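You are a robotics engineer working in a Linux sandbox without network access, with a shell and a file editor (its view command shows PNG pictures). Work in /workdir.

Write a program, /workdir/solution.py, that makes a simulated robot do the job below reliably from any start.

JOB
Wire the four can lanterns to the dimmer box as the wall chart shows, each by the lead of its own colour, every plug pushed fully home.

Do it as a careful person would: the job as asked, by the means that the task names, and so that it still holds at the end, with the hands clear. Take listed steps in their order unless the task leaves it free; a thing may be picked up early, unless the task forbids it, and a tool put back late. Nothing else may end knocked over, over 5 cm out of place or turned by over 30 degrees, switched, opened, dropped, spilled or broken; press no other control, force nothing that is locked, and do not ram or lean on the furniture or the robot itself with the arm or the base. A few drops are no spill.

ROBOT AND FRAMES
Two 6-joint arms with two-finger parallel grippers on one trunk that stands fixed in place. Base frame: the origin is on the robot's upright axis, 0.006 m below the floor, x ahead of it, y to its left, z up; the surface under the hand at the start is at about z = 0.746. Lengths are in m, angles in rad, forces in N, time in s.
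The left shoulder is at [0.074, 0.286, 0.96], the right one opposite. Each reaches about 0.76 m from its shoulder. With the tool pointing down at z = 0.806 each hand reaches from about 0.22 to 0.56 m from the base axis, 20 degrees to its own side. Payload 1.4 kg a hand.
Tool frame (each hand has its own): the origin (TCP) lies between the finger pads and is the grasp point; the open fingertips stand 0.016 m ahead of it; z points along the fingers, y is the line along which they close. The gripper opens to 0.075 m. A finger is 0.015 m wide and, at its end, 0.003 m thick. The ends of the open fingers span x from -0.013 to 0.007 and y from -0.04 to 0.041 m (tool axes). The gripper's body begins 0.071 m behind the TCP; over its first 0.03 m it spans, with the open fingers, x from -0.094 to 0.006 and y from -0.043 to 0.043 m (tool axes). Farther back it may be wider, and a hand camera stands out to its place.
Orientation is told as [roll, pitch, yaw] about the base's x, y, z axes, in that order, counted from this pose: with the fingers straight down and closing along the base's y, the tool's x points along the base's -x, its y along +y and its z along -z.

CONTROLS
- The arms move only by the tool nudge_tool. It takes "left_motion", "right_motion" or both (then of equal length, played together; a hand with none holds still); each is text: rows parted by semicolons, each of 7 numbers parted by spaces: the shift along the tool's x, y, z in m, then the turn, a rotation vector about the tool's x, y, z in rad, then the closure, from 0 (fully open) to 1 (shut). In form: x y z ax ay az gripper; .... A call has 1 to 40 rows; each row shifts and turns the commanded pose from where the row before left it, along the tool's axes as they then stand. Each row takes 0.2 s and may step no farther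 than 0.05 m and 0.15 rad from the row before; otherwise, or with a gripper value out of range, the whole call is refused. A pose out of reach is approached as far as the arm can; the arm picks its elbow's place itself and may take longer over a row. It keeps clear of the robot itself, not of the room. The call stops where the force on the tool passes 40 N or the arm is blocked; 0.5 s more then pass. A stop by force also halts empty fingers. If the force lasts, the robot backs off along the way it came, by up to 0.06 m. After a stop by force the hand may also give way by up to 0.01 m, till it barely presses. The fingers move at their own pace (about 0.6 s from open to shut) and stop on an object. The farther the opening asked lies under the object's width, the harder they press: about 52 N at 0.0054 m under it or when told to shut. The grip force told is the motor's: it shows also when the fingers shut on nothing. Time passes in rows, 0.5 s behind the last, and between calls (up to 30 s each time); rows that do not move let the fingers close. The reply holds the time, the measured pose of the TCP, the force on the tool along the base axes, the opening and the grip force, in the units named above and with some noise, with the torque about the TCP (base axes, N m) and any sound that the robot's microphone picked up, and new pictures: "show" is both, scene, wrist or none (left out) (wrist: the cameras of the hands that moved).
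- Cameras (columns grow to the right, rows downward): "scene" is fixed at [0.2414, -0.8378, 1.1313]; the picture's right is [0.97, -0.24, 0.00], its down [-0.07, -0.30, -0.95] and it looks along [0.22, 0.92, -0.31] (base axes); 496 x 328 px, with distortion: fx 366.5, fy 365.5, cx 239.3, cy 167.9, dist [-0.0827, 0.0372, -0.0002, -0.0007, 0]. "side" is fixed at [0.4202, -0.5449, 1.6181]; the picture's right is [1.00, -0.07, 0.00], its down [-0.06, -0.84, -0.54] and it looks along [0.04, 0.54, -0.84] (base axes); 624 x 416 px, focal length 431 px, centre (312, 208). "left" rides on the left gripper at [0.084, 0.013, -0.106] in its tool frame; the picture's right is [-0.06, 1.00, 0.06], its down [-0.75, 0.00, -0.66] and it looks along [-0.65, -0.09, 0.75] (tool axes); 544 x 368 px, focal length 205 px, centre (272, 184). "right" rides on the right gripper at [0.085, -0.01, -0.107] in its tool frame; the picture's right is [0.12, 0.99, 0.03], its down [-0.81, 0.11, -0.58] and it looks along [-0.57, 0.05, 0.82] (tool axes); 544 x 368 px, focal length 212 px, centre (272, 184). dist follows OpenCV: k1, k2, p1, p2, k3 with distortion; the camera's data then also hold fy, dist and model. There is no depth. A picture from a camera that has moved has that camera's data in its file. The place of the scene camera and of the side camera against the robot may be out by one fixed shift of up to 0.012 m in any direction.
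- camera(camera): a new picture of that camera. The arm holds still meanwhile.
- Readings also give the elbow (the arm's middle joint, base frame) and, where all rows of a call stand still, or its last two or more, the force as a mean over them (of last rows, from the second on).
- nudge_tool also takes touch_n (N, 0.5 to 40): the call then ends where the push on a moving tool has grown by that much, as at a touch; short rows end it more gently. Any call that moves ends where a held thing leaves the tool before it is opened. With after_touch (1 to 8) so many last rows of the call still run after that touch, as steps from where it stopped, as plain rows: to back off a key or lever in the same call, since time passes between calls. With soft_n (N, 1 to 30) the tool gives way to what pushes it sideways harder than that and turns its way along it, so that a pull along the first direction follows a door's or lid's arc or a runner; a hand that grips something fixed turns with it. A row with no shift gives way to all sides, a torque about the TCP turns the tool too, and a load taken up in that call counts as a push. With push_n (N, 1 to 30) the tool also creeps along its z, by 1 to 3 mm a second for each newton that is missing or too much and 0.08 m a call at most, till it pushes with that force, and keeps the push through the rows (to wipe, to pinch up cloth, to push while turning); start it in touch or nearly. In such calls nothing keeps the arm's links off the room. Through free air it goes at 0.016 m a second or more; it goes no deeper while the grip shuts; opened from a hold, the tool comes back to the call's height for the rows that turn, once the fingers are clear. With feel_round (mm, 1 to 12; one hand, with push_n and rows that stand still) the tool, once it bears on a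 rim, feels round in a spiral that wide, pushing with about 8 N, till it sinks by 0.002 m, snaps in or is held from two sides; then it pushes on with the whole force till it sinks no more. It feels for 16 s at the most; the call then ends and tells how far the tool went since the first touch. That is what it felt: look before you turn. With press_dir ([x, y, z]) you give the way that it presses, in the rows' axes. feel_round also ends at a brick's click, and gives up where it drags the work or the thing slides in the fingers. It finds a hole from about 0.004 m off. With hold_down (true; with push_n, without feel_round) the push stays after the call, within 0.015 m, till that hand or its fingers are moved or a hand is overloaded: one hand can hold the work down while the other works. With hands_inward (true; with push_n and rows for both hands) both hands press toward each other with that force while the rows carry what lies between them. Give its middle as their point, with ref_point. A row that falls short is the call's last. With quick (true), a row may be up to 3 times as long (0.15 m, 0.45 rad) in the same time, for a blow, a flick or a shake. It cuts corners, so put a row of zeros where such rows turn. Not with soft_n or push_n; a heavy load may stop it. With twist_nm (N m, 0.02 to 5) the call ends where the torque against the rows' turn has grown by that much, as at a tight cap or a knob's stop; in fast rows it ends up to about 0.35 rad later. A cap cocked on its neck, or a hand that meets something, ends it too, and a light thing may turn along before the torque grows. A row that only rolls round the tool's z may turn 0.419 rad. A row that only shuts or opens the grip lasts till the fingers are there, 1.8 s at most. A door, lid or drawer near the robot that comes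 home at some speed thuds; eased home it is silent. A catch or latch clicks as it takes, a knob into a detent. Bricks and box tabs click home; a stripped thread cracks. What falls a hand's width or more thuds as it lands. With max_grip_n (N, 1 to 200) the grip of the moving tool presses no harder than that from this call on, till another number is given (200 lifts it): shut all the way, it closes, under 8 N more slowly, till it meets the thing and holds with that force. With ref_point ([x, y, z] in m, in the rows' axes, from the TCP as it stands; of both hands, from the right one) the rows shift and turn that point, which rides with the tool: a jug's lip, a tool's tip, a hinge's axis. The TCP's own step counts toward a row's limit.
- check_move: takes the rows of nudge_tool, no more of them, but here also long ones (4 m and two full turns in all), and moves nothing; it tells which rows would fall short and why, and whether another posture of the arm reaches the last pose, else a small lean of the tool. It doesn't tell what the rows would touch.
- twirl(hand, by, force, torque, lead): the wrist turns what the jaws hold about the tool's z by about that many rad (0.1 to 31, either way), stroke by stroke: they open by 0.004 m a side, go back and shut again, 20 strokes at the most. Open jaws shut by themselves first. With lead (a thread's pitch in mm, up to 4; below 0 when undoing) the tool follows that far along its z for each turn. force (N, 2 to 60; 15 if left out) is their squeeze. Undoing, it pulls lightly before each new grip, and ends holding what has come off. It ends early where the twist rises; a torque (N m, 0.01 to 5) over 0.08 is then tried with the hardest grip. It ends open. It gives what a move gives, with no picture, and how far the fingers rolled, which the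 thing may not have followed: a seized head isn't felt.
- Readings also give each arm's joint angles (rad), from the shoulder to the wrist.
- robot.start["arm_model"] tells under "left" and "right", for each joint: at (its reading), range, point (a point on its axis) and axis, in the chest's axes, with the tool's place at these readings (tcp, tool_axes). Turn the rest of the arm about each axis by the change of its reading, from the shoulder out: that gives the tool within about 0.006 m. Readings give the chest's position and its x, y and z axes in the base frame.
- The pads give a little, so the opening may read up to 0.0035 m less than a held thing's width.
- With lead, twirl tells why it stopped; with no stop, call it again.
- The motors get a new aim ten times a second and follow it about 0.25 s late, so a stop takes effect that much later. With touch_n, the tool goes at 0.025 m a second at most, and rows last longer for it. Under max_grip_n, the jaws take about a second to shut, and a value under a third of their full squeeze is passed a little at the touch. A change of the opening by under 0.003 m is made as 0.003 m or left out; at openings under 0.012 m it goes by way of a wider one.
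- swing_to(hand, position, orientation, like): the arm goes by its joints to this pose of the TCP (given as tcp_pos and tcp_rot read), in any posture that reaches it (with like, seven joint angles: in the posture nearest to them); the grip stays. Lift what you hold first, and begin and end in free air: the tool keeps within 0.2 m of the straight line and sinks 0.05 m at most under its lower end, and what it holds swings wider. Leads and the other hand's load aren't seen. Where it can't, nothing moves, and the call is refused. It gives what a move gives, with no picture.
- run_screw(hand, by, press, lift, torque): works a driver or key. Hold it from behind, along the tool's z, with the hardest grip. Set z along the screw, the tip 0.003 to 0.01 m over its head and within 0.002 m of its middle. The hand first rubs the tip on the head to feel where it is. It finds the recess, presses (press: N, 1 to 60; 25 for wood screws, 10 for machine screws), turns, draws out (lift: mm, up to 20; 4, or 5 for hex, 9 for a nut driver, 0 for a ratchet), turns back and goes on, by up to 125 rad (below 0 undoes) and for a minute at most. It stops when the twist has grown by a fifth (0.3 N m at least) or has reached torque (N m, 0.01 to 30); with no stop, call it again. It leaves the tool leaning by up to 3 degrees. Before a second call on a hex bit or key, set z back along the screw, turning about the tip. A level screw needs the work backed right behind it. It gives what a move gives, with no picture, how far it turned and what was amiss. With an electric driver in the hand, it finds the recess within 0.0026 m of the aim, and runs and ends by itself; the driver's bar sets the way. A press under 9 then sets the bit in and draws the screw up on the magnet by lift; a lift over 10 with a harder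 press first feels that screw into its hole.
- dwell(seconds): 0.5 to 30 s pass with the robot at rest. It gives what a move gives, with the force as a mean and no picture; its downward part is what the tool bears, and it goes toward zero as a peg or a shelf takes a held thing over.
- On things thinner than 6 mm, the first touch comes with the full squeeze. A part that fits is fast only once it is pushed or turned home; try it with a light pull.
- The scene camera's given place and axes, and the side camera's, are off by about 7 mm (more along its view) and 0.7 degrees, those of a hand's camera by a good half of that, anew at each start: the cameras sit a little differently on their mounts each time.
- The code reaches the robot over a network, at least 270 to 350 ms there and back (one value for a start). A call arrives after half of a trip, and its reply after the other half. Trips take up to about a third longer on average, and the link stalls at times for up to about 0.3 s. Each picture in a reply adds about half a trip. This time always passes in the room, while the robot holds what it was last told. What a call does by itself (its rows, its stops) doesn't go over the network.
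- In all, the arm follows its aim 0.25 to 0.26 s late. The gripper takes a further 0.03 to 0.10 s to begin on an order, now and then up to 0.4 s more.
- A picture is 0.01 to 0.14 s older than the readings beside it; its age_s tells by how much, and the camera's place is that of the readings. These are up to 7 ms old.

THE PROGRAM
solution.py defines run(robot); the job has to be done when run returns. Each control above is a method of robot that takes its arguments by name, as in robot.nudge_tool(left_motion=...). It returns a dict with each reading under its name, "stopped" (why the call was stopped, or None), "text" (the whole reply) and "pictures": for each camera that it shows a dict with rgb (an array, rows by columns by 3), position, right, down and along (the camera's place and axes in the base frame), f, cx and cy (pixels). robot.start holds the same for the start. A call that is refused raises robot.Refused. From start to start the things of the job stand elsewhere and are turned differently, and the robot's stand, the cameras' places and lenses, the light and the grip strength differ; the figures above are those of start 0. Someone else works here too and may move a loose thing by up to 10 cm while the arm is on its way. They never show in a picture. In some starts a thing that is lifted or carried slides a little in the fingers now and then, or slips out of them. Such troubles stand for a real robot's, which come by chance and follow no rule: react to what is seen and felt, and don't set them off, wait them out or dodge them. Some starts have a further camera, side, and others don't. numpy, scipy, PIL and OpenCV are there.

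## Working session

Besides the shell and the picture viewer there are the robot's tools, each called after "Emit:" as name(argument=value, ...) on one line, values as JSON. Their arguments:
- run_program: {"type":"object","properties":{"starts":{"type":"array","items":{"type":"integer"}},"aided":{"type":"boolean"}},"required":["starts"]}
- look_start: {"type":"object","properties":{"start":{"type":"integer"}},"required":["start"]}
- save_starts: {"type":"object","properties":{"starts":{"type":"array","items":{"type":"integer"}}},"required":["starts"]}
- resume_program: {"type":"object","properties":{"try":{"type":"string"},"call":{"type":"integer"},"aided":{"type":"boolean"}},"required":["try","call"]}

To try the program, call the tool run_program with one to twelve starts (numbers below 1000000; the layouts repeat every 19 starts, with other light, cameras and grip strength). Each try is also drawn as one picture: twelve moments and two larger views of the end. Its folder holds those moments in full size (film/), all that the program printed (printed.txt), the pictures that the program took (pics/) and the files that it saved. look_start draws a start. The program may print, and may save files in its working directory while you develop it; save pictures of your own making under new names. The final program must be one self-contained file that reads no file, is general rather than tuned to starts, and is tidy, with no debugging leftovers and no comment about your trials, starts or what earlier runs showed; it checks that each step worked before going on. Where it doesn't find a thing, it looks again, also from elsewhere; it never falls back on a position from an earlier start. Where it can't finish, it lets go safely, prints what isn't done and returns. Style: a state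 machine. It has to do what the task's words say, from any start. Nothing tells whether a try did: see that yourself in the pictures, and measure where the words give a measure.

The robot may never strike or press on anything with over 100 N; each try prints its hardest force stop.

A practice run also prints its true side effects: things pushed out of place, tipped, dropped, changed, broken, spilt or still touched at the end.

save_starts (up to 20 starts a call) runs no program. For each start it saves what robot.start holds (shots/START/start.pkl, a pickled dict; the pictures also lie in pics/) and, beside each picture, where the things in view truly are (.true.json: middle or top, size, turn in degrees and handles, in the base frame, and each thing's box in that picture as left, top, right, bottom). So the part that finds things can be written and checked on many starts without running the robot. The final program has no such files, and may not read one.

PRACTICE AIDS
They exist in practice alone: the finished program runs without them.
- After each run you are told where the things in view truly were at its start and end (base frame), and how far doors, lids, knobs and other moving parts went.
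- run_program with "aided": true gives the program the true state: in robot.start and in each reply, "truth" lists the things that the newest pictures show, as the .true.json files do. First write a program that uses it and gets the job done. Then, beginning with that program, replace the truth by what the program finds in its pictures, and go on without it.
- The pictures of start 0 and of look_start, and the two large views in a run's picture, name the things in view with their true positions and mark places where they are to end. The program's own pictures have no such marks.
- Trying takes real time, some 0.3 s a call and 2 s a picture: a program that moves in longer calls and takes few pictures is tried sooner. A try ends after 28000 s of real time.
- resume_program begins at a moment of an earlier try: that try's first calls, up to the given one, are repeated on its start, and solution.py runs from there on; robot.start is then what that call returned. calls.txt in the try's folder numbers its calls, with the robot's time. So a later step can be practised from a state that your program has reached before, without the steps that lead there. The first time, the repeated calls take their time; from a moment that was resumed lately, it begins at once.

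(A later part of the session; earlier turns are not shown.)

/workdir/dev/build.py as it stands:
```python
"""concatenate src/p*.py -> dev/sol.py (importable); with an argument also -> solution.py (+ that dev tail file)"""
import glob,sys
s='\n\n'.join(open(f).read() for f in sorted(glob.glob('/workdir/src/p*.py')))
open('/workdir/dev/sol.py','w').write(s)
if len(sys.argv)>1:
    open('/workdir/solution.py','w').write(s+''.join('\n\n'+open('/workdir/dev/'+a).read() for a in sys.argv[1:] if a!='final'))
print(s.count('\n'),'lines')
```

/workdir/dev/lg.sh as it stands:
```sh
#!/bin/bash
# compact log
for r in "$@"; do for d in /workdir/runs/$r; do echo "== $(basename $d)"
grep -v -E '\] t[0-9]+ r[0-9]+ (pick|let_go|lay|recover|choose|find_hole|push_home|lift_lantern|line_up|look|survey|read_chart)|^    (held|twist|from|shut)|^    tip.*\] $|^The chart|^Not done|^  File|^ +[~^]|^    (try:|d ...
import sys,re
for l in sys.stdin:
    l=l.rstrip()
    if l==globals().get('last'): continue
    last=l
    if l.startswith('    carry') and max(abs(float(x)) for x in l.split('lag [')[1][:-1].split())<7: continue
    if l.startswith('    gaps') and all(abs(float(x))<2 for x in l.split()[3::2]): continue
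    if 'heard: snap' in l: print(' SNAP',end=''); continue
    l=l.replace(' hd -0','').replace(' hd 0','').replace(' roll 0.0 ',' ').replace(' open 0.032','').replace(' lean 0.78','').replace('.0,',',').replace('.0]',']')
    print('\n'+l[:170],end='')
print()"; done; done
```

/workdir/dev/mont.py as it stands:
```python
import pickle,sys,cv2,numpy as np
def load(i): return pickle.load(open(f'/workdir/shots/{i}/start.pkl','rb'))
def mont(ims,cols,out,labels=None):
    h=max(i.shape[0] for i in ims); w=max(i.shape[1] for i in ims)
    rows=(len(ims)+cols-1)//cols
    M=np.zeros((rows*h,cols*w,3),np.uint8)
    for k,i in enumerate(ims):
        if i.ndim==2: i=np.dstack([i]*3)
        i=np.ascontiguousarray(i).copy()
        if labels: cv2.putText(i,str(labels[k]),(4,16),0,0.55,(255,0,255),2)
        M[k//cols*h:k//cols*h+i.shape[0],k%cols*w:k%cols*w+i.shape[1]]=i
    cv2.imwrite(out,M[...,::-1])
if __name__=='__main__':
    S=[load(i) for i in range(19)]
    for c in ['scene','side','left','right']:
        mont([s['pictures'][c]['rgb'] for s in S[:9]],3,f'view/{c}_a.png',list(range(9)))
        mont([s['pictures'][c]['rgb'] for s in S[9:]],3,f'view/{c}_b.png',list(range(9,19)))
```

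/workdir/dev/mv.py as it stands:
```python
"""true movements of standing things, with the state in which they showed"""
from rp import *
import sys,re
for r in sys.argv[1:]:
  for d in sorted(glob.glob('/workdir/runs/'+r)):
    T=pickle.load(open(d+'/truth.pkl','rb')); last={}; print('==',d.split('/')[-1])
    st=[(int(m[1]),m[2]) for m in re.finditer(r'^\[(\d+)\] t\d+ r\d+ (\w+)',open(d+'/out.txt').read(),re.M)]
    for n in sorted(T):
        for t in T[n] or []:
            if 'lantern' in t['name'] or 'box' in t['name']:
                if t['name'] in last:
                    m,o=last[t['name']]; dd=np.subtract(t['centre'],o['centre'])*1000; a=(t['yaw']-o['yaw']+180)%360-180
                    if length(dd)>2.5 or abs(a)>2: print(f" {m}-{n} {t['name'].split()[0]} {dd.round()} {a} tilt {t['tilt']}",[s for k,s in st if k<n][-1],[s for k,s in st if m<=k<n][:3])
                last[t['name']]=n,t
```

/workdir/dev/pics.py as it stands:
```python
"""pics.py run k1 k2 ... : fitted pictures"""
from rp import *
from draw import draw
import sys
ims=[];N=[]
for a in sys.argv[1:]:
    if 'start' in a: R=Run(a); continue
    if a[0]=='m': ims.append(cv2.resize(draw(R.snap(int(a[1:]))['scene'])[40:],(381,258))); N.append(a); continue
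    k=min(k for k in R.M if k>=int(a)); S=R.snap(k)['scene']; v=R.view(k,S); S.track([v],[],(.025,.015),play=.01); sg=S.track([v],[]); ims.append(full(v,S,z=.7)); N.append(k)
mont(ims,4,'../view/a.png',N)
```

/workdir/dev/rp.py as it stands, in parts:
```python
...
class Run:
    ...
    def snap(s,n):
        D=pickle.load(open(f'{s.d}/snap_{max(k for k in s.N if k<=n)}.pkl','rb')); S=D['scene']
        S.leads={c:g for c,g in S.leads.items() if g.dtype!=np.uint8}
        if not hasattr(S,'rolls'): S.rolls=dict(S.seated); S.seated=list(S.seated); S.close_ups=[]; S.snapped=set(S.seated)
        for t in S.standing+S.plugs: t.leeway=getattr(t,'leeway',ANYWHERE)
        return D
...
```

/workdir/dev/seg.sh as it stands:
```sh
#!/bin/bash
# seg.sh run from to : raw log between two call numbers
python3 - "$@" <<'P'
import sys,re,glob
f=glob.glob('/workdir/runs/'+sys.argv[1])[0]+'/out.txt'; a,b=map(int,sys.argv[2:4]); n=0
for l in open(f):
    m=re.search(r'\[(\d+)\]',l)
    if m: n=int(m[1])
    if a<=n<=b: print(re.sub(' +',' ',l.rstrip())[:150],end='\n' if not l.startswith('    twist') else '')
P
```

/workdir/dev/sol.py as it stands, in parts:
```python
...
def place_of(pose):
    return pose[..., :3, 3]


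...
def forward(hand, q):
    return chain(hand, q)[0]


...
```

Emit:
run_program(starts=[571,572,577,578,580,581,582,573,574,576,570,588], aided=true)

```text
start 571: the program ran to its end; ended at 1626 s after 598 calls; force stops 0; side effects: none; picture: runs/052_start571/film.png
truly, at the start (base frame, m): green lead middle [0.257, 0.048, 0.751]; green plug middle [0.324, 0.247, 0.754], turned -136.0 degrees; green plug middle [0.299, -0.153, 0.754], turned -46.0 degrees; red lead middle [0.48, 0.104, 0.753]; red plug middle [0.431, 0.297, 0.754], turned -90.0 degrees; red plug middle [0.478, -0.11, 0.755], turned -100.0 degrees; blue lead middle [0.466, 0.157, 0.753]; blue plug middle [0.47, 0.371, 0.754], turned 11.0 degrees; blue plug middle [0.38, -0.045, 0.754], turned 160.0 degrees; yellow lead middle [0.449, -0.016, 0.752]; yellow plug middle [0.491, 0.209, 0.755], turned -109.0 degrees; yellow plug middle [0.428, -0.244, 0.754], turned 13.0 degrees; dimmer box middle [0.551, 0.04, 0.787], turned -108.0 degrees; green can lantern middle [0.638, -0.092, 0.831], turned -95.0 degrees; blue can lantern middle [0.611, -0.256, 0.831], turned -126.0 degrees
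truly, at the end (base frame, m): green lead middle [0.456, -0.017, 0.761]; green plug middle [0.552, 0.1, 0.786], turned 65.0 degrees; green plug middle [0.556, -0.123, 0.786], turned 94.0 degrees; red lead middle [0.485, 0.155, 0.769]; red plug middle [0.549, 0.334, 0.786], turned -64.0 degrees; red plug middle [0.54, 0.066, 0.787], turned 57.0 degrees; blue lead middle [0.49, -0.032, 0.772]; blue plug middle [0.526, 0.032, 0.787], turned 110.0 degrees; blue plug middle [0.567, -0.223, 0.786], turned 116.0 degrees; yellow lead middle [0.454, 0.08, 0.764]; yellow plug middle [0.497, 0.216, 0.787], turned 85.0 degrees; yellow plug middle [0.513, -0.001, 0.786], turned 86.0 degrees; red can lantern middle [0.599, 0.356, 0.831], turned -67.0 degrees; yellow can lantern middle [0.55, 0.232, 0.831], turned -75.0 degrees; blue can lantern middle [0.611, -0.256, 0.831], turned -126.0 degrees
seated 8 errands 14 setbacks 1

start 572: the program ran to its end; ended at 1273 s after 463 calls; force stops 0; side effects: none; picture: runs/052_start572/film.png
truly, at the start (base frame, m): green lead middle [0.345, 0.243, 0.751]; green plug middle [0.276, 0.436, 0.754], turned -82.0 degrees; green plug middle [0.44, 0.046, 0.754], turned -68.0 degrees; red lead middle [0.299, 0.03, 0.752]; red plug middle [0.355, 0.238, 0.755], turned -114.0 degrees; red plug middle [0.315, -0.194, 0.754], turned -9.0 degrees; blue lead middle [0.238, 0.105, 0.751]; blue plug middle [0.269, 0.259, 0.754], turned 151.0 degrees; blue plug middle [0.346, -0.085, 0.754], turned -24.0 degrees; yellow lead middle [0.413, -0.034, 0.75]; yellow plug middle [0.387, 0.193, 0.754], turned 66.0 degrees; yellow plug middle [0.457, -0.258, 0.754], turned -106.0 degrees; yellow can lantern middle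 [0.489, 0.249, 0.83], turned -58.0 degrees; dimmer box middle [0.561, 0.084, 0.786], turned -120.0 degrees; red can lantern middle [0.495, 0.399, 0.83], turned -60.0 degrees; blue can lantern middle [0.547, -0.226, 0.83], turned -138.0 degrees
truly, at the end (base frame, m): green lead middle [0.464, 0.013, 0.765]; green plug middle [0.535, 0.159, 0.786], turned -65.0 degrees; green plug middle [0.544, -0.125, 0.785], turned 128.0 degrees; red lead middle [0.38, 0.242, 0.762]; red plug middle [0.447, 0.372, 0.786], turned -34.0 degrees; red plug middle [0.517, 0.127, 0.785], turned 116.0 degrees; blue lead middle [0.427, 0.001, 0.762]; blue plug middle [0.499, 0.097, 0.785], turned 59.0 degrees; blue plug middle [0.512, -0.185, 0.785], turned 131.0 degrees; yellow lead middle [0.424, 0.115, 0.761]; yellow plug middle [0.488, 0.258, 0.785], turned 122.0 degrees; yellow plug middle [0.482, 0.065, 0.786], turned 52.0 degrees; red can lantern middle [0.494, 0.399, 0.83], turned -60.0 degrees; yellow can lantern middle [0.535, 0.287, 0.83], turned -58.0 degrees; blue can lantern middle [0.548, -0.226, 0.83], turned -139.0 degrees
seated 8 errands 10 setbacks 0

start 577: the program ran to its end; ended at 2588 s after 924 calls; force stops 0; side effects: none; picture: runs/052_start577/film.png
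truly, at the start (base frame, m): green lead middle [0.294, 0.12, 0.739]; green plug middle [0.317, 0.327, 0.742], turned -77.0 degrees; green plug middle [0.277, -0.075, 0.742], turned -62.0 degrees; red lead middle [0.388, -0.156, 0.74]; red plug middle [0.355, 0.068, 0.742], turned -86.0 degrees; red plug middle [0.413, -0.381, 0.742], turned -151.0 degrees; blue lead middle [0.348, 0.001, 0.739]; blue plug middle [0.386, 0.179, 0.742], turned -114.0 degrees; blue plug middle [0.359, -0.208, 0.742], turned -155.0 degrees; yellow lead middle [0.414, -0.076, 0.739]; yellow plug middle [0.435, 0.152, 0.742], turned -104.0 degrees; yellow plug middle [0.395, -0.304, 0.742], turned -117.0 degrees; blue can lantern middle [0.546, -0.255, 0.817], turned -53.0 degrees; dimmer box middle [0.532, -0.037, 0.773], turned -104.0 degrees; yellow can lantern middle [0.564, 0.135, 0.817], turned -100.0 degrees; green can lantern middle [0.642, -0.128, 0.817], turned -104.0 degrees
truly, at the end (base frame, m): green lead middle [0.463, -0.154, 0.77]; green plug middle [0.487, 0.026, 0.773], turned -68.0 degrees; green plug middle [0.564, -0.338, 0.774], turned -104.0 degrees; red lead middle [0.461, 0.061, 0.772]; red plug middle [0.479, -0.007, 0.773], turned -102.0 degrees; red plug middle [0.535, 0.249, 0.771], turned 142.0 degrees; blue lead middle [0.442, -0.127, 0.766]; blue plug middle [0.471, -0.042, 0.773], turned -69.0 degrees; blue plug middle [0.506, -0.284, 0.773], turned -128.0 degrees; yellow lead middle [0.434, 0.006, 0.758]; yellow plug middle [0.512, 0.143, 0.773], turned 74.0 degrees; yellow plug middle [0.463, -0.076, 0.773], turned 151.0 degrees; blue can lantern middle [0.549, -0.252, 0.817], turned -53.0 degrees; red can lantern middle [0.579, 0.288, 0.817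], turned -54.0 degrees; green can lantern middle [0.615, -0.351, 0.817], turned -104.0 degrees; yellow can lantern middle [0.564, 0.134, 0.817], turned -99.0 degrees
seated 8 errands 20 setbacks 7

start 578: the program ran to its end; ended at 1336 s after 472 calls; force stops 0; side effects: none; picture: runs/052_start578/film.png
truly, at the start (base frame, m): green lead middle [0.262, 0.014, 0.735]; green plug middle [0.357, 0.199, 0.739], turned -120.0 degrees; green plug middle [0.295, -0.195, 0.739], turned -53.0 degrees; red lead middle [0.408, -0.096, 0.735]; red plug middle [0.389, 0.121, 0.739], turned 60.0 degrees; red plug middle [0.468, -0.302, 0.739], turned 11.0 degrees; blue lead middle [0.371, -0.038, 0.737]; blue plug middle [0.388, 0.17, 0.739], turned -39.0 degrees; blue plug middle [0.352, -0.251, 0.739], turned 110.0 degrees; yellow lead middle [0.462, -0.119, 0.735]; yellow plug middle [0.425, 0.107, 0.739], turned -100.0 degrees; yellow plug middle [0.499, -0.345, 0.739], turned -98.0 degrees; blue can lantern middle [0.589, -0.358, 0.814], turned -43.0 degrees; green can lantern middle [0.608, -0.221, 0.814], turned -86.0 degrees; red can lantern middle [0.445, 0.248, 0.814], turned -94.0 degrees; dimmer box middle [0.555, -0.049, 0.77], turned -41.0 degrees
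truly, at the end (base frame, m): green lead middle [0.432, -0.136, 0.749]; green plug middle [0.475, -0.057, 0.77], turned -16.0 degrees; green plug middle [0.555, -0.224, 0.77], turned 133.0 degrees; red lead middle [0.421, 0.032, 0.751]; red plug middle [0.416, 0.232, 0.77], turned 105.0 degrees; red plug middle [0.502, -0.08, 0.77], turned -164.0 degrees; blue lead middle [0.468, -0.257, 0.749]; blue plug middle [0.527, -0.103, 0.77], turned 2.0 degrees; blue plug middle [0.552, -0.396, 0.77], turned -109.0 degrees; yellow lead middle [0.472, -0.039, 0.745]; yellow plug middle [0.534, 0.115, 0.77], turned 62.0 degrees; yellow plug middle [0.554, -0.127, 0.77], turned 110.0 degrees; red can lantern middle [0.466, 0.252, 0.814], turned -69.0 degrees; blue can lantern middle [0.589, -0.357, 0.814], turned -44.0 degrees; green can lantern middle [0.608, -0.221, 0.814], turned -86.0 degrees
seated 8 errands 9 setbacks 0

start 580: the program ran to its end; ended at 1348 s after 506 calls; force stops 0; side effects: none; picture: runs/052_start580/film.png
truly, at the start (base frame, m): green lead middle [0.382, 0.155, 0.738]; green plug middle [0.484, 0.36, 0.741], turned 91.0 degrees; green plug middle [0.315, -0.054, 0.741], turned -82.0 degrees; red lead middle [0.366, 0.067, 0.74]; red plug middle [0.398, 0.277, 0.742], turned -55.0 degrees; red plug middle [0.36, -0.155, 0.741], turned -1.0 degrees; blue lead middle [0.465, 0.063, 0.74]; blue plug middle [0.496, 0.283, 0.741], turned -91.0 degrees; blue plug middle [0.465, -0.148, 0.741], turned -35.0 degrees; yellow lead middle [0.424, -0.079, 0.739]; yellow plug middle [0.444, 0.144, 0.741], turned -117.0 degrees; yellow plug middle [0.404, -0.299, 0.741], turned -61.0 degrees; dimmer box middle [0.552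, 0.002, 0.775], turned -94.0 degrees; yellow can lantern middle [0.571, 0.164, 0.821], turned -102.0 degrees; red can lantern middle [0.64, 0.27, 0.821], turned -24.0 degrees; blue can lantern middle [0.602, -0.245, 0.821], turned -47.0 degrees
truly, at the end (base frame, m): green lead middle [0.469, -0.041, 0.76]; green plug middle [0.493, 0.062, 0.774], turned -52.0 degrees; green plug middle [0.651, -0.081, 0.774], turned -83.0 degrees; red lead middle [0.426, 0.14, 0.749]; red plug middle [0.559, 0.265, 0.776], turned -54.0 degrees; red plug middle [0.491, 0.024, 0.774], turned 148.0 degrees; blue lead middle [0.474, -0.166, 0.748]; blue plug middle [0.489, -0.013, 0.774], turned 63.0 degrees; blue plug middle [0.575, -0.306, 0.774], turned -167.0 degrees; yellow lead middle [0.427, 0.038, 0.749]; yellow plug middle [0.516, 0.176, 0.775], turned -57.0 degrees; yellow plug middle [0.486, -0.051, 0.775], turned 88.0 degrees; red can lantern middle [0.602, 0.302, 0.821], turned -50.0 degrees; blue can lantern middle [0.619, -0.27, 0.821], turned -50.0 degrees; yellow can lantern middle [0.571, 0.164, 0.821], turned -102.0 degrees
seated 8 errands 11 setbacks 0

start 581: the program ran to its end; ended at 1389 s after 507 calls; force stops 0; side effects: none; picture: runs/052_start581/film.png
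truly, at the start (base frame, m): green lead middle [0.288, 0.159, 0.748]; green plug middle [0.405, 0.346, 0.751], turned -137.0 degrees; green plug middle [0.22, -0.054, 0.751], turned -100.0 degrees; red lead middle [0.313, -0.053, 0.748]; red plug middle [0.359, 0.173, 0.751], turned -40.0 degrees; red plug middle [0.268, -0.279, 0.751], turned -55.0 degrees; blue lead middle [0.398, 0.051, 0.748]; blue plug middle [0.448, 0.271, 0.751], turned -100.0 degrees; blue plug middle [0.388, -0.155, 0.751], turned -102.0 degrees; yellow lead middle [0.43, -0.126, 0.748]; yellow plug middle [0.435, 0.104, 0.751], turned -112.0 degrees; yellow plug middle [0.425, -0.356, 0.751], turned -105.0 degrees; green can lantern middle [0.503, -0.148, 0.83], turned -99.0 degrees; blue can lantern middle [0.501, -0.278, 0.83], turned -46.0 degrees; dimmer box middle [0.517, 0.018, 0.784], turned -96.0 degrees; red can lantern middle [0.504, 0.323, 0.83], turned -117.0 degrees
truly, at the end (base frame, m): green lead middle [0.353, -0.011, 0.763]; green plug middle [0.462, 0.08, 0.784], turned -35.0 degrees; green plug middle [0.463, -0.139, 0.784], turned -15.0 degrees; red lead middle [0.372, 0.206, 0.76]; red plug middle [0.463, 0.339, 0.784], turned 34.0 degrees; red plug middle [0.457, 0.044, 0.784], turned 154.0 degrees; blue lead middle [0.395, -0.167, 0.76]; blue plug middle [0.453, 0.006, 0.784], turned 14.0 degrees; blue plug middle [0.461, -0.318, 0.784], turned 143.0 degrees; yellow lead middle [0.411, 0.097, 0.759]; yellow plug middle [0.521, 0.23, 0.784], turned 79.0 degrees; yellow plug middle [0.449, -0.03, 0.784], turned 60.0 degrees; red can lantern middle [0.515, 0.316, 0.83], turned -114.0 degrees; blue can lantern middle [0.501, -0.279, 0.83], turned -45.0 degrees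; yellow can lantern middle [0.575, 0.219, 0.83], turned -102.0 degrees; green can lantern middle [0.517, -0.153, 0.83], turned -104.0 degrees
seated 8 errands 10 setbacks 1

start 582: the program ran to its end; ended at 2756 s after 1009 calls; force stops 0; side effects: none; picture: runs/052_start582/film.png
truly, at the start (base frame, m): green lead middle [0.221, -0.106, 0.744]; green plug middle [0.24, 0.112, 0.747], turned -99.0 degrees; green plug middle [0.23, -0.319, 0.747], turned -72.0 degrees; red lead middle [0.27, -0.166, 0.744]; red plug middle [0.304, 0.051, 0.747], turned -72.0 degrees; red plug middle [0.342, -0.373, 0.747], turned -70.0 degrees; blue lead middle [0.393, 0.09, 0.744]; blue plug middle [0.364, 0.299, 0.747], turned -67.0 degrees; blue plug middle [0.354, -0.112, 0.747], turned -75.0 degrees; yellow lead middle [0.417, -0.011, 0.745]; yellow plug middle [0.417, 0.206, 0.748], turned -111.0 degrees; yellow plug middle [0.395, -0.223, 0.747], turned -151.0 degrees; yellow can lantern middle [0.497, 0.096, 0.827], turned -79.0 degrees; green can lantern middle [0.508, -0.263, 0.827], turned -78.0 degrees; dimmer box middle [0.558, -0.101, 0.781], turned -51.0 degrees; red can lantern middle [0.642, 0.119, 0.827], turned -105.0 degrees
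truly, at the end (base frame, m): green lead middle [0.501, -0.168, 0.785]; green plug middle [0.473, -0.097, 0.78], turned 20.0 degrees; green plug middle [0.61, -0.052, 0.802], turned 62.0 degrees; red lead middle [0.442, 0.025, 0.754]; red plug middle [0.513, 0.233, 0.747], turned -131.0 degrees; red plug middle [0.497, -0.126, 0.781], turned 128.0 degrees; blue lead middle [0.482, -0.236, 0.77]; blue plug middle [0.521, -0.156, 0.781], turned 124.0 degrees; blue plug middle [0.615, -0.305, 0.781], turned -173.0 degrees; yellow lead middle [0.408, -0.117, 0.762]; yellow plug middle [0.434, 0.043, 0.781], turned -37.0 degrees; yellow plug middle [0.544, -0.185, 0.781], turned -72.0 degrees; blue can lantern middle [0.672, -0.3, 0.827], turned -85.0 degrees
seated 7 errands 21 setbacks 9

start 573: the program ran to its end; ended at 1332 s after 510 calls; force stops 0; side effects: none; picture: runs/052_start573/film.png
truly, at the start (base frame, m): green lead middle [0.206, -0.007, 0.738]; green plug middle [0.319, 0.179, 0.742], turned -64.0 degrees; green plug middle [0.202, -0.216, 0.742], turned -108.0 degrees; red lead middle [0.326, -0.125, 0.738]; red plug middle [0.318, 0.08, 0.742], turned -58.0 degrees; red plug middle [0.226, -0.309, 0.742], turned -90.0 degrees; blue lead middle [0.357, -0.004, 0.738]; blue plug middle [0.344, 0.222, 0.742], turned -136.0 degrees; blue plug middle [0.335, -0.232, 0.742], turned 4.0 degrees; yellow lead middle [0.36, -0.12, 0.738]; yellow plug middle [0.381, 0.108, 0.742], turned 159.0 degrees; yellow plug middle [0.333, -0.347, 0.742], turned -16.0 degrees; green can lantern middle [0.455, -0.264, 0.816], turned -67.0 degrees; blue can lantern middle [0.42, -0.467, 0.816], turned -151.0 degrees; yellow can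 lantern middle [0.499, 0.02, 0.816], turned -92.0 degrees; red can lantern middle [0.491, 0.195, 0.816], turned -113.0 degrees
truly, at the end (base frame, m): green lead middle [0.353, -0.163, 0.754]; green plug middle [0.486, -0.08, 0.773], turned -54.0 degrees; green plug middle [0.405, -0.284, 0.773], turned 130.0 degrees; red lead middle [0.397, 0.041, 0.762]; red plug middle [0.443, 0.216, 0.773], turned -113.0 degrees; red plug middle [0.489, -0.114, 0.773], turned 94.0 degrees; blue lead middle [0.399, -0.218, 0.757]; blue plug middle [0.491, -0.15, 0.773], turned 132.0 degrees; blue plug middle [0.395, -0.421, 0.773], turned -152.0 degrees; yellow lead middle [0.374, -0.116, 0.748]; yellow plug middle [0.446, 0.021, 0.772], turned -33.0 degrees; yellow plug middle [0.493, -0.185, 0.773], turned 95.0 degrees; blue can lantern middle [0.421, -0.467, 0.816], turned -151.0 degrees; green can lantern middle [0.454, -0.264, 0.816], turned -68.0 degrees; red can lantern middle [0.491, 0.195, 0.816], turned -113.0 degrees; dimmer box middle [0.549, -0.129, 0.773], turned -86.0 degrees
seated 8 errands 12 setbacks 0

start 574: the program ran to its end; ended at 1592 s after 555 calls; force stops 0; side effects: none; picture: runs/052_start574/film.png
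truly, at the start (base frame, m): green lead middle [0.356, -0.007, 0.745]; green plug middle [0.336, 0.206, 0.748], turned -68.0 degrees; green plug middle [0.397, -0.213, 0.748], turned -41.0 degrees; red lead middle [0.406, -0.07, 0.745]; red plug middle [0.493, 0.126, 0.748], turned -138.0 degrees; red plug middle [0.319, -0.274, 0.748], turned -87.0 degrees; blue lead middle [0.471, -0.007, 0.744]; blue plug middle [0.442, 0.221, 0.748], turned 169.0 degrees; blue plug middle [0.5, -0.234, 0.748], turned -84.0 degrees; yellow lead middle [0.486, -0.195, 0.744]; yellow plug middle [0.532, 0.029, 0.748], turned 73.0 degrees; yellow plug middle [0.442, -0.421, 0.748], turned 177.0 degrees; dimmer box middle [0.528, -0.107, 0.782], turned -100.0 degrees; green can lantern middle [0.602, -0.301, 0.823], turned -92.0 degrees; red can lantern middle [0.599, 0.177, 0.823], turned -96.0 degrees; blue can lantern middle [0.535, -0.443, 0.823], turned -101.0 degrees
truly, at the end (base frame, m): green lead middle [0.446, -0.174, 0.758]; green plug middle [0.553, -0.059, 0.78], turned -56.0 degrees; green plug middle [0.549, -0.3, 0.779], turned 162.0 degrees; red lead middle [0.447, 0.045, 0.76]; red plug middle [0.545, 0.181, 0.779], turned -46.0 degrees; red plug middle [0.546, -0.094, 0.78], turned 138.0 degrees; blue lead middle [0.5, -0.103, 0.757]; blue plug middle [0.54, -0.129, 0.781], turned -56.0 degrees; blue plug middle [0.556, -0.25, 0.748], turned 177.0 degrees; yellow lead middle [0.462, -0.076, 0.756]; yellow plug middle [0.595, 0.035, 0.779], turned 81.0 degrees; yellow plug middle [0.534, -0.165, 0.782], turned 102.0 degrees; blue can lantern middle [0.535, -0.443, 0.823], turned -101.0 degrees; green can lantern middle [0.603, -0.302, 0.823], turned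 -92.0 degrees; red can lantern middle [0.599, 0.176, 0.823], turned -95.0 degrees
seated 7 errands 11 setbacks 0

start 576: the program ran to its end; ended at 2128 s after 710 calls; force stops 0; side effects: none; picture: runs/052_start576/film.png
truly, at the start (base frame, m): green lead middle [0.29, -0.053, 0.746]; green plug middle [0.339, 0.138, 0.75], turned -106.0 degrees; green plug middle [0.32, -0.241, 0.75], turned -69.0 degrees; red lead middle [0.388, 0.053, 0.746]; red plug middle [0.425, 0.265, 0.75], turned -137.0 degrees; red plug middle [0.355, -0.16, 0.75], turned -45.0 degrees; blue lead middle [0.432, 0.016, 0.746]; blue plug middle [0.495, 0.233, 0.75], turned 115.0 degrees; blue plug middle [0.413, -0.213, 0.75], turned 133.0 degrees; yellow lead middle [0.493, -0.074, 0.746]; yellow plug middle [0.502, 0.155, 0.75], turned -133.0 degrees; yellow plug middle [0.448, -0.28, 0.75], turned -91.0 degrees; yellow can lantern middle [0.569, 0.187, 0.83], turned -89.0 degrees; green can lantern middle [0.565, -0.185, 0.83], turned -44.0 degrees; red can lantern middle [0.546, 0.333, 0.83], turned -103.0 degrees; blue can lantern middle [0.541, -0.346, 0.83], turned -116.0 degrees
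truly, at the end (base frame, m): green lead middle [0.483, -0.174, 0.76]; green plug middle [0.556, -0.019, 0.783], turned 12.0 degrees; green plug middle [0.603, -0.238, 0.782], turned 159.0 degrees; red lead middle [0.494, 0.101, 0.777]; red plug middle [0.505, 0.295, 0.783], turned -76.0 degrees; red plug middle [0.59, -0.036, 0.783], turned -149.0 degrees; blue lead middle [0.472, -0.178, 0.761]; blue plug middle [0.623, -0.053, 0.783], turned 6.0 degrees; blue plug middle [0.49, -0.321, 0.783], turned 32.0 degrees; yellow lead middle [0.527, 0.021, 0.756]; yellow plug middle [0.513, 0.187, 0.782], turned 88.0 degrees; yellow plug middle [0.657, -0.071, 0.783], turned 154.0 degrees; blue can lantern middle [0.541, -0.346, 0.83], turned -116.0 degrees; red can lantern middle [0.561, 0.304, 0.83], turned -81.0 degrees; yellow can lantern middle [0.57, 0.188, 0.83], turned -90.0 degrees
seated 8 errands 13 setbacks 0

start 570: the program ran to its end; ended at 1222 s after 443 calls; force stops 0; side effects: none; picture: runs/052_start570/film.png
truly, at the start (base frame, m): green lead middle [0.277, -0.073, 0.748]; green plug middle [0.262, 0.149, 0.752], turned -49.0 degrees; green plug middle [0.297, -0.294, 0.752], turned -118.0 degrees; red lead middle [0.292, 0.013, 0.75]; red plug middle [0.349, 0.225, 0.752], turned -158.0 degrees; red plug middle [0.368, -0.16, 0.752], turned 8.0 degrees; blue lead middle [0.484, 0.119, 0.748]; blue plug middle [0.502, 0.337, 0.752], turned -23.0 degrees; blue plug middle [0.438, -0.106, 0.752], turned 141.0 degrees; yellow lead middle [0.401, -0.141, 0.748]; yellow plug middle [0.326, 0.062, 0.752], turned -39.0 degrees; yellow plug middle [0.475, -0.346, 0.752], turned -41.0 degrees; red can lantern middle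 [0.428, 0.224, 0.832], turned -77.0 degrees; dimmer box middle [0.538, -0.063, 0.785], turned -66.0 degrees; green can lantern middle [0.592, -0.215, 0.832], turned -52.0 degrees; yellow can lantern middle [0.543, 0.134, 0.832], turned -65.0 degrees
truly, at the end (base frame, m): green lead middle [0.413, -0.183, 0.763]; green plug middle [0.458, -0.038, 0.785], turned -34.0 degrees; green plug middle [0.547, -0.249, 0.785], turned 177.0 degrees; red lead middle [0.339, 0.041, 0.761]; red plug middle [0.373, 0.211, 0.785], turned 100.0 degrees; red plug middle [0.473, -0.072, 0.785], turned -179.0 degrees; blue lead middle [0.456, -0.167, 0.765]; blue plug middle [0.488, -0.106, 0.786], turned 153.0 degrees; blue plug middle [0.56, -0.333, 0.785], turned 109.0 degrees; yellow lead middle [0.439, -0.102, 0.763]; yellow plug middle [0.513, 0.079, 0.785], turned -34.0 degrees; yellow plug middle [0.503, -0.14, 0.785], turned 173.0 degrees; red can lantern middle [0.428, 0.224, 0.832], turned -77.0 degrees; blue can lantern middle [0.597, -0.376, 0.832], turned -139.0 degrees; green can lantern middle [0.592, -0.215, 0.832], turned -53.0 degrees; yellow can lantern middle [0.547, 0.123, 0.832], turned -38.0 degrees
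seated 8 errands 10 setbacks 0

start 588: the program ran to its end; ended at 2633 s after 957 calls; force stops 0; side effects: none; picture: runs/052_start588/film.png
truly, at the start (base frame, m): green lead middle [0.297, -0.048, 0.734]; green plug middle [0.327, 0.172, 0.737], turned -35.0 degrees; green plug middle [0.247, -0.247, 0.737], turned 163.0 degrees; red lead middle [0.311, -0.172, 0.734]; red plug middle [0.397, -0.015, 0.737], turned 154.0 degrees; red plug middle [0.304, -0.391, 0.737], turned -28.0 degrees; blue lead middle [0.401, -0.072, 0.734]; blue plug middle [0.377, 0.119, 0.737], turned -120.0 degrees; blue plug middle [0.396, -0.279, 0.737], turned -26.0 degrees; yellow lead middle [0.48, -0.096, 0.734]; yellow plug middle [0.539, 0.118, 0.737], turned -119.0 degrees; yellow plug middle [0.419, -0.313, 0.737], turned -52.0 degrees; dimmer box middle [0.51, -0.106, 0.77], turned -100.0 degrees; blue can lantern middle [0.542, -0.278, 0.812], turned -74.0 degrees; green can lantern middle [0.637, -0.151, 0.812], turned -23.0 degrees; yellow can lantern middle [0.569, 0.04, 0.812], turned -98.0 degrees
truly, at the end (base frame, m): green lead middle [0.342, -0.198, 0.791]; green plug middle [0.386, -0.06, 0.768], turned 20.0 degrees; green plug middle [0.352, -0.243, 0.77], turned -68.0 degrees; red lead middle [0.454, -0.372, 0.744]; red plug middle [0.386, -0.253, 0.77], turned 85.0 degrees; red plug middle [0.628, -0.33, 0.768], turned -89.0 degrees; blue lead middle [0.369, -0.282, 0.791]; blue plug middle [0.419, -0.264, 0.77], turned -126.0 degrees; blue plug middle [0.494, -0.292, 0.768], turned 146.0 degrees; yellow lead middle [0.35, -0.233, 0.752]; yellow plug middle [0.284, -0.04, 0.768], turned -22.0 degrees; yellow plug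 middle [0.453, -0.274, 0.769], turned -25.0 degrees; dimmer box middle [0.42, -0.201, 0.77], turned -17.0 degrees; blue can lantern middle [0.545, -0.278, 0.812], turned -75.0 degrees; red can lantern middle [0.681, -0.329, 0.812], turned -89.0 degrees
seated 8 errands 20 setbacks 6
```

```bash
cd /workdir/dev; python3 build.py final; cp -r ../src ../src_052; ./lg.sh 052_start582 052_start574 | grep -v '^    gaps.*[^f]$'; python3 mv.py 052_start582 052_start574
```

```text
2179 lines
== 052_start582

 => 58 left yellow lantern [501  82] 9 -> ([501, 37], 9) cost 7.12 lean 0.80 hd -90 open 0.075
 => 84 right green plug [243 105] 74 -> gB cost 1.11
 => 141 right green plug [ 470 -110] 37 -> gB cost 0.30 lean 0.86 open 0.022
[141] t420 r780 regrip SNAP
 => 165 right green plug [ 221 -340] -87 -> gL cost 0.51 lean 0.70 SNAP
 => 209 right green lantern [ 506 -273] 10 -> ([636, -13], 58) cost 2.90 lean 1.00 hd -45 open 0.075
    update 6 ['green [-13.5  10.6] 4'] False
    update 12 ['green [-3.1 -9.7] 1'] True
 => 249 right yellow plug [ 452 -226] -75 -> yB cost -0.07 SNAP
 => 293 right red plug [ 332 -383] -49 -> rB cost 1.23 SNAP
    plugs 6 rybb of rygbb
    update 12 ['green [-2.4 -7.3] -8'] False
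 => 348 left red plug [304  43] 63 -> rL cost 1.66 lean 0.70 open 0.034 skew [ 0.   0.  -0.2]
LINE_UP: the green lantern has been moved
 => 409 right yellow plug [425 129] 78 -> yL cost 1.41 open 0.021 skew [-0.3  0.   0. ] SNAP
 => 450 left red plug [508 240] 51 -> rL cost 1.69
LINE_UP: the green lantern has been moved
    update 12 ['green [-1.3 -4.9] -5'] True
 => 502 left blue plug [371 290] 57 -> ([360, 240], 92) cost 2.07 lean 0.50
    update 6 ['green [3.1 5.2] 0'] True
 => 529 right blue plug [359 244] 52 -> bB cost 0.96 lean 0.86 SNAP
 => 574 right blue piece [390 -48] -0 -> ([320, -100], 3) cost 2.22 lean 0.20
 => 601 right blue plug [376 -80] 43 -> bL cost 1.95 SNAP
 => 643 left red plug [516 218] 47 -> rL cost 0.76
LINE_UP: the green lantern has been moved
 => 695 left red plug [518 219] 49 -> rL cost 0.91
LINE_UP: the green lantern has been moved
    update 12 ['green [-1.2 -5.6] -7'] False
 => 747 left red plug [515 237] 51 -> rL cost 1.07
LINE_UP: the green lantern has been moved
    update 6 ['green [1.8 6. ] 3'] True
 => 799 left red plug [517 219] 48 -> rL cost 1.21
LINE_UP: the green lantern has been moved
    update 6 ['green [2.4 6.7] 3'] True
    update 12 ['green [-2.6 -6.8] -6'] True
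 => 851 left red plug [517 218] 46 -> rL cost 1.36
LINE_UP: the green lantern has been moved
    update 6 ['green [3.4 7.6] 0'] True
    update 12 ['green [-4.3 -6.1] 0'] True
 => 903 left red plug [516 218] 48 -> rL cost 1.51
LINE_UP: the green lantern has been moved
    update 6 ['green [2.6 6.3] 2'] True
 => 955 left red plug [518 219] 47 -> rL cost 1.66
LINE_UP: the green lantern has been moved
    update 6 ['green [2.7 5.8] 2'] True
    update 12 ['green [-3.4 -4.7] 1'] True
[1007] t2753 r3852 finish
== 052_start574

 => 58 right yellow lantern [689 -67] -6 -> ([644, 33], -6) cost 1.79 lean 1.00 hd 30 open 0.075
    carry [66] lag [0.2 7.1 6.3]
 => 84 right dimmer box [ 533 -102] -9 -> ([597, -112], -9) cost -0.88 lean 0.88 open 0.075
[84] t235 r407 shove_box
    update 6 ['box [23.1 -4.7] 1'] False
 => 121 right dimmer box [ 558 -106] -8 -> ([608, -114], -8) cost -0.88 lean 0.88 open 0.075
[121] t357 r554 shove_box
    update 6 ['box [18.6 -3.3] -0'] False
 => 161 right dimmer box [ 577 -109] -8 -> ([627, -117], -8) cost -0.88 lean 0.88 open 0.075
[161] t484 r764 shove_box
    update 6 ['box [21.3 -3.3] -0'] False
 => 201 right yellow plug [537  27] 91 -> yL cost 0.97 roll 0.25 open 0.034 skew [ 0.   0.  -0.4] SNAP
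    update 6 ['yellow [10.5 -1.1] 1'] True
 => 242 right yellow plug [ 478 -347] -107 -> yB cost 0.46 open 0.034 skew [0.  0.  0.2] SNAP
 => 283 right green plug [339 207] 66 -> gB cost 1.13 SNAP
 => 324 right green plug [ 409 -225] -87 -> gL cost 0.57 open 0.034 skew [0.  0.  0.2] SNAP
 => 368 right blue plug [448 192] 98 -> bB cost 1.27 lean 0.86 SNAP
 => 410 left red plug [507 137] 85 -> rL cost 1.08 open 0.034 skew [ 0.   0.  -0.2] SNAP
 => 456 left red plug [ 376 -198] -121 -> rB cost 0.47 lean 0.86 open 0.034 skew [0.  0.  0.2] SNAP
[553] t1589 r2457 finish
== 052_start582
 61-72 yellow [ -7. -43.   0.] -1.0 tilt 0 look ['lay', 'let_go', 'look']
 184-197 green [5. 4. 0.] -1.0 tilt 0 look ['find_hole', 'push_home', 'let_go']
 212-225 green [126. 266.   6.] 52.0 tilt 12 look ['lay', 'let_go', 'look']
== 052_start574
 61-74 yellow [-47. 105.   0.] 1.0 tilt 0 look ['lay', 'let_go', 'look']
 87-95 dimmer [25. -5.  0.] 1.0 tilt 3 look ['look']
 124-135 dimmer [20. -4.  0.] 0.0 tilt 4 look ['look']
 164-175 dimmer [23. -4. -1.] -1.0 tilt 2 look ['look']
 218-232 yellow [12.  0.  0.] 0.0 tilt 0 look ['find_hole', 'push_home', 'let_go']
 259-271 dimmer [ 6. -2.  0.] 3.0 tilt 1 look ['find_hole', 'push_home', 'let_go']
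```

```bash
cd /workdir/dev; python3 pics.py 052_start582 m58 m209 m249 225 358 052_start574 m456 m553 530
```

```text
(no output)
```

View /workdir/view/a.png

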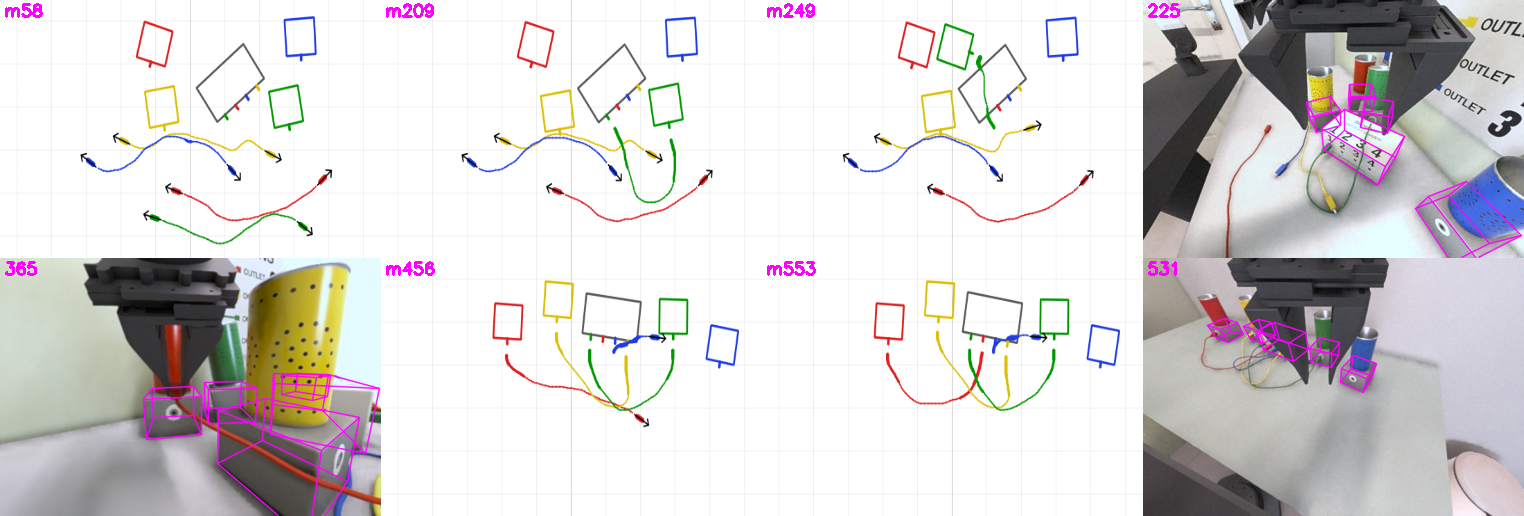

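```bash
cd /workdir/dev; ./lg.sh 052_start588 052_start577 | grep -v '^    gaps.*[^f]$' | cut -c1-130; python3 mv.py 052_start588; ./lg.sh 052_start571 052_start581 | grep -B1 -A2 '^[A-Z_]*:' | cut -c1-150
```

```text
== 052_start588

 => 58 right green lantern [ 637 -159] 67 -> ([477, 141], 67) cost 10.66 lean 1.00 hd -60 open 0.075
 => 84 right red lantern [676 -34] -0 -> ([676, -334], 0) cost 3.27 lean 1.15 hd 45 open 0.075
 => 110 left dimmer box [ 508 -111] -11 -> ([569, -123], -11) cost -0.88 lean 0.88 open 0.075
[110] t314 r529 shove_box
    update 6 ['box [35.  -3.9] -0'] False
 => 151 right red plug [398 -20] 3 -> rB cost 1.06 SNAP
 => 189 right green plug [330 167] 81 -> gL cost 0.68
    tip [207] [14.1  7.2  1.9] MISS
    update 1 ['green [-2.4 -0.7] -5']
    tip [220] [  4.8  10.7 -21.1] MISS
    carry [224] lag [3.2 0.3 7.5]
    tip [232] [11.3  6.3  0.5] MISS
BACK_OFF: the green plug does not find its socket
 => 272 right red plug [ 301 -394] -86 -> rL cost 1.00 roll 0.5 SNAP
 => 316 right green plug [305  83] 113 -> gL cost 1.14 SNAP
 => 357 right blue plug [ 394 -286] -77 -> bL cost 1.18 SNAP
 => 402 right yellow plug [ 418 -317] -111 -> yB cost 1.38 open 0.034 skew [0.  0.  0.2] SNAP
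 => 444 right blue plug [377  79] 90 -> bB cost 0.24 SNAP
 => 484 right green plug [ 224 -285] -133 -> ([360, -320], -56) cost 1.82 lean 0.35 hd 180
 => 513 right green plug [ 357 -328] -75 -> gB cost 0.26 SNAP
 => 581 right yellow piece [ 403 -106] 44 -> ([340, -180], 58) cost 5.63 lean 0.20 open 0.021
LAY: something holds the right hand back
    update 6 ['box [-90.7 -37.9] 68', 'green [ -89.8 -202. ] 3'] False
    gaps 6 rB inf rL -0.5 gL 2.6 bL -0.3 yB inf bB 1.2 gB inf
    plugs 6  of ryyg
    update 12 ['box [-35.6 -56.7] 19'] False
    plugs 12 y of ry
 => 623 right yellow lantern [570  33] -8 -> ([310, 3], 64) cost 2.82 lean 0.80 hd 45 open 0.075
    carry [631] lag [-1.5 -0.2  7.2]
 => 649 right yellow piece [ 429 -130] 95 -> ([300, -360], 62) cost 4.25 lean 0.50
PICK: the yellow piece is not in the hand
 => 688 right green lantern [397 -59] 63 -> ([412, -14], 63) cost 1.92 lean 0.80 hd 30 open 0.075
 => 714 right yellow plug [446 -85] 19 -> ([520, 80], 65) cost 3.01 lean 0.50 open 0.021 skew [0.3 0.  0. ]
LAY: something holds the right hand back
 => 755 right yellow plug [456 -94] 12 -> yL cost 3.55 lean 0.70 open 0.021
    carry [766] lag [ 3.7 -8.1 -4.5]
    tip [773] [-0.7 -6.7 -9.4] MISS
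    carry [778] lag [ 3.3 -7.5 -2.4]
    tip [785] [-0.4 -6.1 -9.6] MISS
    tip [797] [-0.1 -1.1 -9.8] MISS
BACK_OFF: the yellow plug does not find its socket
    carry [805] lag [ 8.1 -8.1 -2.1]
 => 837 right yellow plug [245 -68] 82 -> yL cost 0.88
    tip [853] [ 4.6 -3.4 -5.8] MISS
    tip [864] [ 4.4 -5.9 -3.6] MISS
    tip [877] [ 4.6 -6.5 -2.9] MISS
BACK_OFF: the yellow plug does not find its socket
    carry [885] lag [ 7.  -6.4 -2.8]
 => 917 right yellow plug [248 -66] 82 -> yL cost 1.33 SNAP
[955] t2630 r3928 finish
All four lanterns are wired.
== 052_start577

 => 58 left red lantern [579 242] 72 -> ([549, 272], 48) cost 5.90 lean 0.80 hd -105 open 0.075
 => 84 right yellow plug [429 151] 84 -> yL cost 1.27 lean 0.86 roll 0.25 SNAP
 => 126 right blue plug [380 182] 31 -> bB cost 1.48 SNAP
 => 165 left yellow plug [ 387 -237] -90 -> yB cost 1.70 open 0.021 SNAP
 => 206 right blue plug [ 350 -214] -72 -> bL cost 0.68 lean 0.70 open 0.034 skew [0.  0.  0.2] SNAP
 => 250 right green lantern [ 635 -129] -14 -> ([605, -349], -14) cost 4.68 lean 0.80 hd 30 open 0.075
 => 276 right red plug [341  34] 101 -> rB cost 2.42 open 0.021 SNAP
 => 319 left green plug [311 330] 57 -> gB cost 1.41 SNAP
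 => 359 right green plug [ 271 -108] -81 -> ([340, -320], -66) cost 1.90 lean 0.20 hd 180
 => 388 right green plug [ 343 -321] -74 -> gL cost 0.83 roll 0.5 SNAP
 => 429 right red plug [ 408 -401] -91 -> ([420, 220], 27) cost 4.66
 => 462 left red plug [416 200] 56 -> rL cost 0.22
PICK: the red plug sits too awry in the hand
 => 503 left red plug [419 197] 56 -> rL cost 1.71
PICK: the red plug sits too awry in the hand
 => 544 left red plug [420 196] 55 -> rL cost 2.21
PICK: the red plug sits too awry in the hand
 => 585 left red plug [421 195] 55 -> rL cost 3.70
PICK: the red plug sits too awry in the hand
 => 626 left red plug [423 193] 54 -> rL cost 5.20
PICK: the red plug sits too awry in the hand
 => 667 left red plug [425 192] 53 -> rL cost 6.70
PICK: the red plug sits too awry in the hand
 => 708 right red plug [425 191] 53 -> ([440, 220], 67) cost 7.93
 => 734 left red plug [444 194] 52 -> rL cost 8.19
    tip [751] [ 6.9 -0.6 -8. ] MISS
    tip [763] [ 5.7 -1.6 -6.5] MISS
    tip [776] [  7.9   4.1 -12.4] MISS
BACK_OFF: the red plug does not find its socket
 => 816 left red plug [435 217] 64 -> rL cost 9.67
    update 6 ['red [19.5 14.2] -12'] False
[922] t2585 r3681 finish
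== 052_start588
 61-72 green [-153.  296.    0.] 2.0 tilt 0 look ['lay', 'let_go', 'look']
 87-100 red [   3. -303.    0.] 0.0 tilt 0 look ['lay', 'let_go', 'look']
 113-127 dimmer [35. -5. -1.] -1.0 tilt 0 look ['look']
 204-212 green [-2.  2.  0.] -5.0 tilt 0 line_up ['find_hole', 'back_off', 'line_up']
 292-306 red [3. 0. 0.] 0.0 tilt 0 look ['find_hole', 'push_home', 'let_go']
 332-345 green [2. 4. 0.] -1.0 tilt 0 look ['find_hole', 'push_home', 'let_go']
 584-597 dimmer [-109.  -47.    9.] 52.0 tilt 17 look ['lay', 'recover', 'lower']
 584-597 green [ -63. -125.    0.] -1.0 tilt 0 look ['lay', 'recover', 'lower']
 597-599 dimmer [15. -7.  8.] 19.0 tilt 32 look []
 597-599 green [  6. -10.   0.] 18.0 tilt 1 look []
 599-601 dimmer [-29. -41. -16.] 16.0 tilt 1 look []
 599-601 green [-32. -66.   2.] -14.0 tilt 2 look []
 626-637 yellow [-266.  -32.    0.] 73.0 tilt 0 look ['lay', 'let_go', 'look']
 691-702 green [15. 41. -2.] 1.0 tilt 0 look ['lay', 'let_go', 'look']
 931-943 dimmer [-1.  3.  0.] -1.0 tilt 1 look ['find_hole', 'push_home', 'let_go']
 => 434 right yellow plug [452 226] 101 -> yL cost 0.53 roll 0.5 open 0.021 skew [-0.3  0.   0. ]
LINE_UP: the yellow lantern does not show its socket
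 => 485 left yellow plug [360 234] 66 -> yL cost 0.16 SNAP
 => 526 left blue plug [366 -44] -112 -> ([460, -240], -40) cost 2.70
--
    tip [428] [ 11.6  15.7 -11.6] MISS
BACK_OFF: the green plug does not find its socket
    update 6 ['green [ 5.8 -2.3] -2'] True
 => 467 right green plug [ 415 -117] -18 -> gL cost -0.09 SNAP
```

```bash
cd /workdir/dev; tail -12 ../runs/052_start577/out.txt | cut -c1-150; ./seg.sh 052_start588 581 600; python3 - <<'P'
from rp import *
R=Run('052_start588'); S=R.snap(581)['scene']
for m in R.mv:
    if 581<=m[1]<=601 and m[0]=='right': print(m[1],place_of(forward('right',m[4]+S.offsets['right']))*1000,'lag',place_of(forward('right',m[4])-forward('right',m[5]))*1000,m[6],m[7])
P
python3 pics.py 052_start588 m581 584 597 599 052_start577 m276 m429 m462 465
```

```text
    gaps 12 yL -0.3 bB 0.4 yB 0.4 bL 0.3 rB 0.3 gB 0.4 gL 0.2 rL 5.9
[866] t2423 r3565 choose
[866] t2423 r3565 look
    gaps 6 yL -0.0 bB 1.2 yB 0.9 bL -0.1 rB 0.6 gB 1.2 gL -0.6 rL 6.2
    gaps 12 yL -0.3 bB 0.5 yB 0.2 bL 0.5 rB 0.4 gB 0.6 gL 0.1 rL 6.0
[894] t2504 r3622 choose
[894] t2504 r3622 look
    gaps 6 yL 0.0 bB 0.8 yB 0.8 bL -0.3 rB 0.6 gB 0.8 gL -0.3 rL 5.3
    gaps 12 yL -0.2 bB 0.4 yB 0.2 bL 0.3 rB 0.3 gB 0.6 gL 0.3 rL 5.5
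[922] t2585 r3681 choose
[922] t2585 r3681 finish
Not done: the red lead is not home in the lantern.
[581] t1627 r2499 choose
 => 581 right yellow piece [ 403 -106] 44 -> ([340.0, -180.0], 58) cost 5.63 lean 0.20 hd -0 roll 0.0 open 0.021
[581] t1627 r2500 pick
 shut [586] [1.6] w 0.0029
[587] t1642 r2530 lay
LAY: something holds the right hand back
[589] t1647 r2546 recover
[591] t1649 r2554 lower
[592] t1656 r2582 let_go
[595] t1661 r2599 look
 update 6 ['box [-90.7 -37.9] 68', 'green [ -89.8 -202. ] 3'] False
 gaps 6 rB inf rL -0.5 gL 2.6 bL -0.3 yB inf bB 1.2 gB inf
 plugs 6 of ryyg
 update 12 ['box [-35.6 -56.7] 19'] False
 gaps 12 rB inf rL 0.5 gL 0.8 bL -0.2 yB -0.1 bB -0.2 gB 0.1
 plugs 12 y of ry
581 [ 300.3 -427.7  977.7] lag [0.  0.2 0. ] 0.0226 [-0.6 -0.7  0.5]
582 [ 300.3 -427.7  977.7] lag [0.  0.2 0. ] 0.0226 [-0.9  0.6  0.4]
583 [ 399.  -106.7  802.5] lag [-5.2 -0.8  2.2] 0.0226 [-4.9 -1.9  0.9]
585 [ 398.4 -107.8  747.9] lag [ 2.1  2.5 11.4] 0.0226 [-1.8 -1.   4.4]
586 [ 398.6 -107.1  747.7] lag [ 2.3  3.2 11.2] 0.0029 [-3.7 -0.6  6.6]
587 [ 400.8 -108.2  802.3] lag [ -5.3  -3.7 -13.6] 0.0029 [ 0.3 -0.7 -2.4]
588 [ 384.9 -131.   803.4] lag [-2.3  0.6 -7.8] 0.0029 [ 4.1  2.2 -1.8]
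589 [ 373.4 -151.   808.9] lag [12.2 12.1 -1.8] 0.0029 [ 5.1  4.5 -2.3]
591 [ 375.3 -149.1  808.7] lag [ 1.9  1.9 -0.2] 0.0029 [ 0.4  0.9 -0.5]
592 [ 377.6 -147.1  747.3] lag [5.3 4.5 9.8] 0.0029 [-0.8  0.8  4.5]
593 [ 377.5 -146.4  747.5] lag [-2.3 -0.4 -1.2] 0.0029 [-1.7 -2.   1.7]
594 [ 380.8 -144.   749. ] lag [1.  2.1 0.3] 0.018 [-0.3  0.3 -0.1]
595 [ 379.9 -145.2  784.7] lag [-5.4 -0.7 -9.3] 0.018 [-0.2  1.4 -3.5]
596 [ 286.6 -197.8  945.4] lag [ 33.3  14.4 -21.1] 0.018 [  4.6   2.4 -10.1]
598 [ 449.5 -223.2  962.9] lag [-23.   16.7 -12.7] 0.0182 [-11.8   2.   -9.6]
600 [ 299.1 -431.7  980. ] lag [ 0.9  0.8 -2.2] 0.0218 [ 3.2 -0.8  2.1]
```

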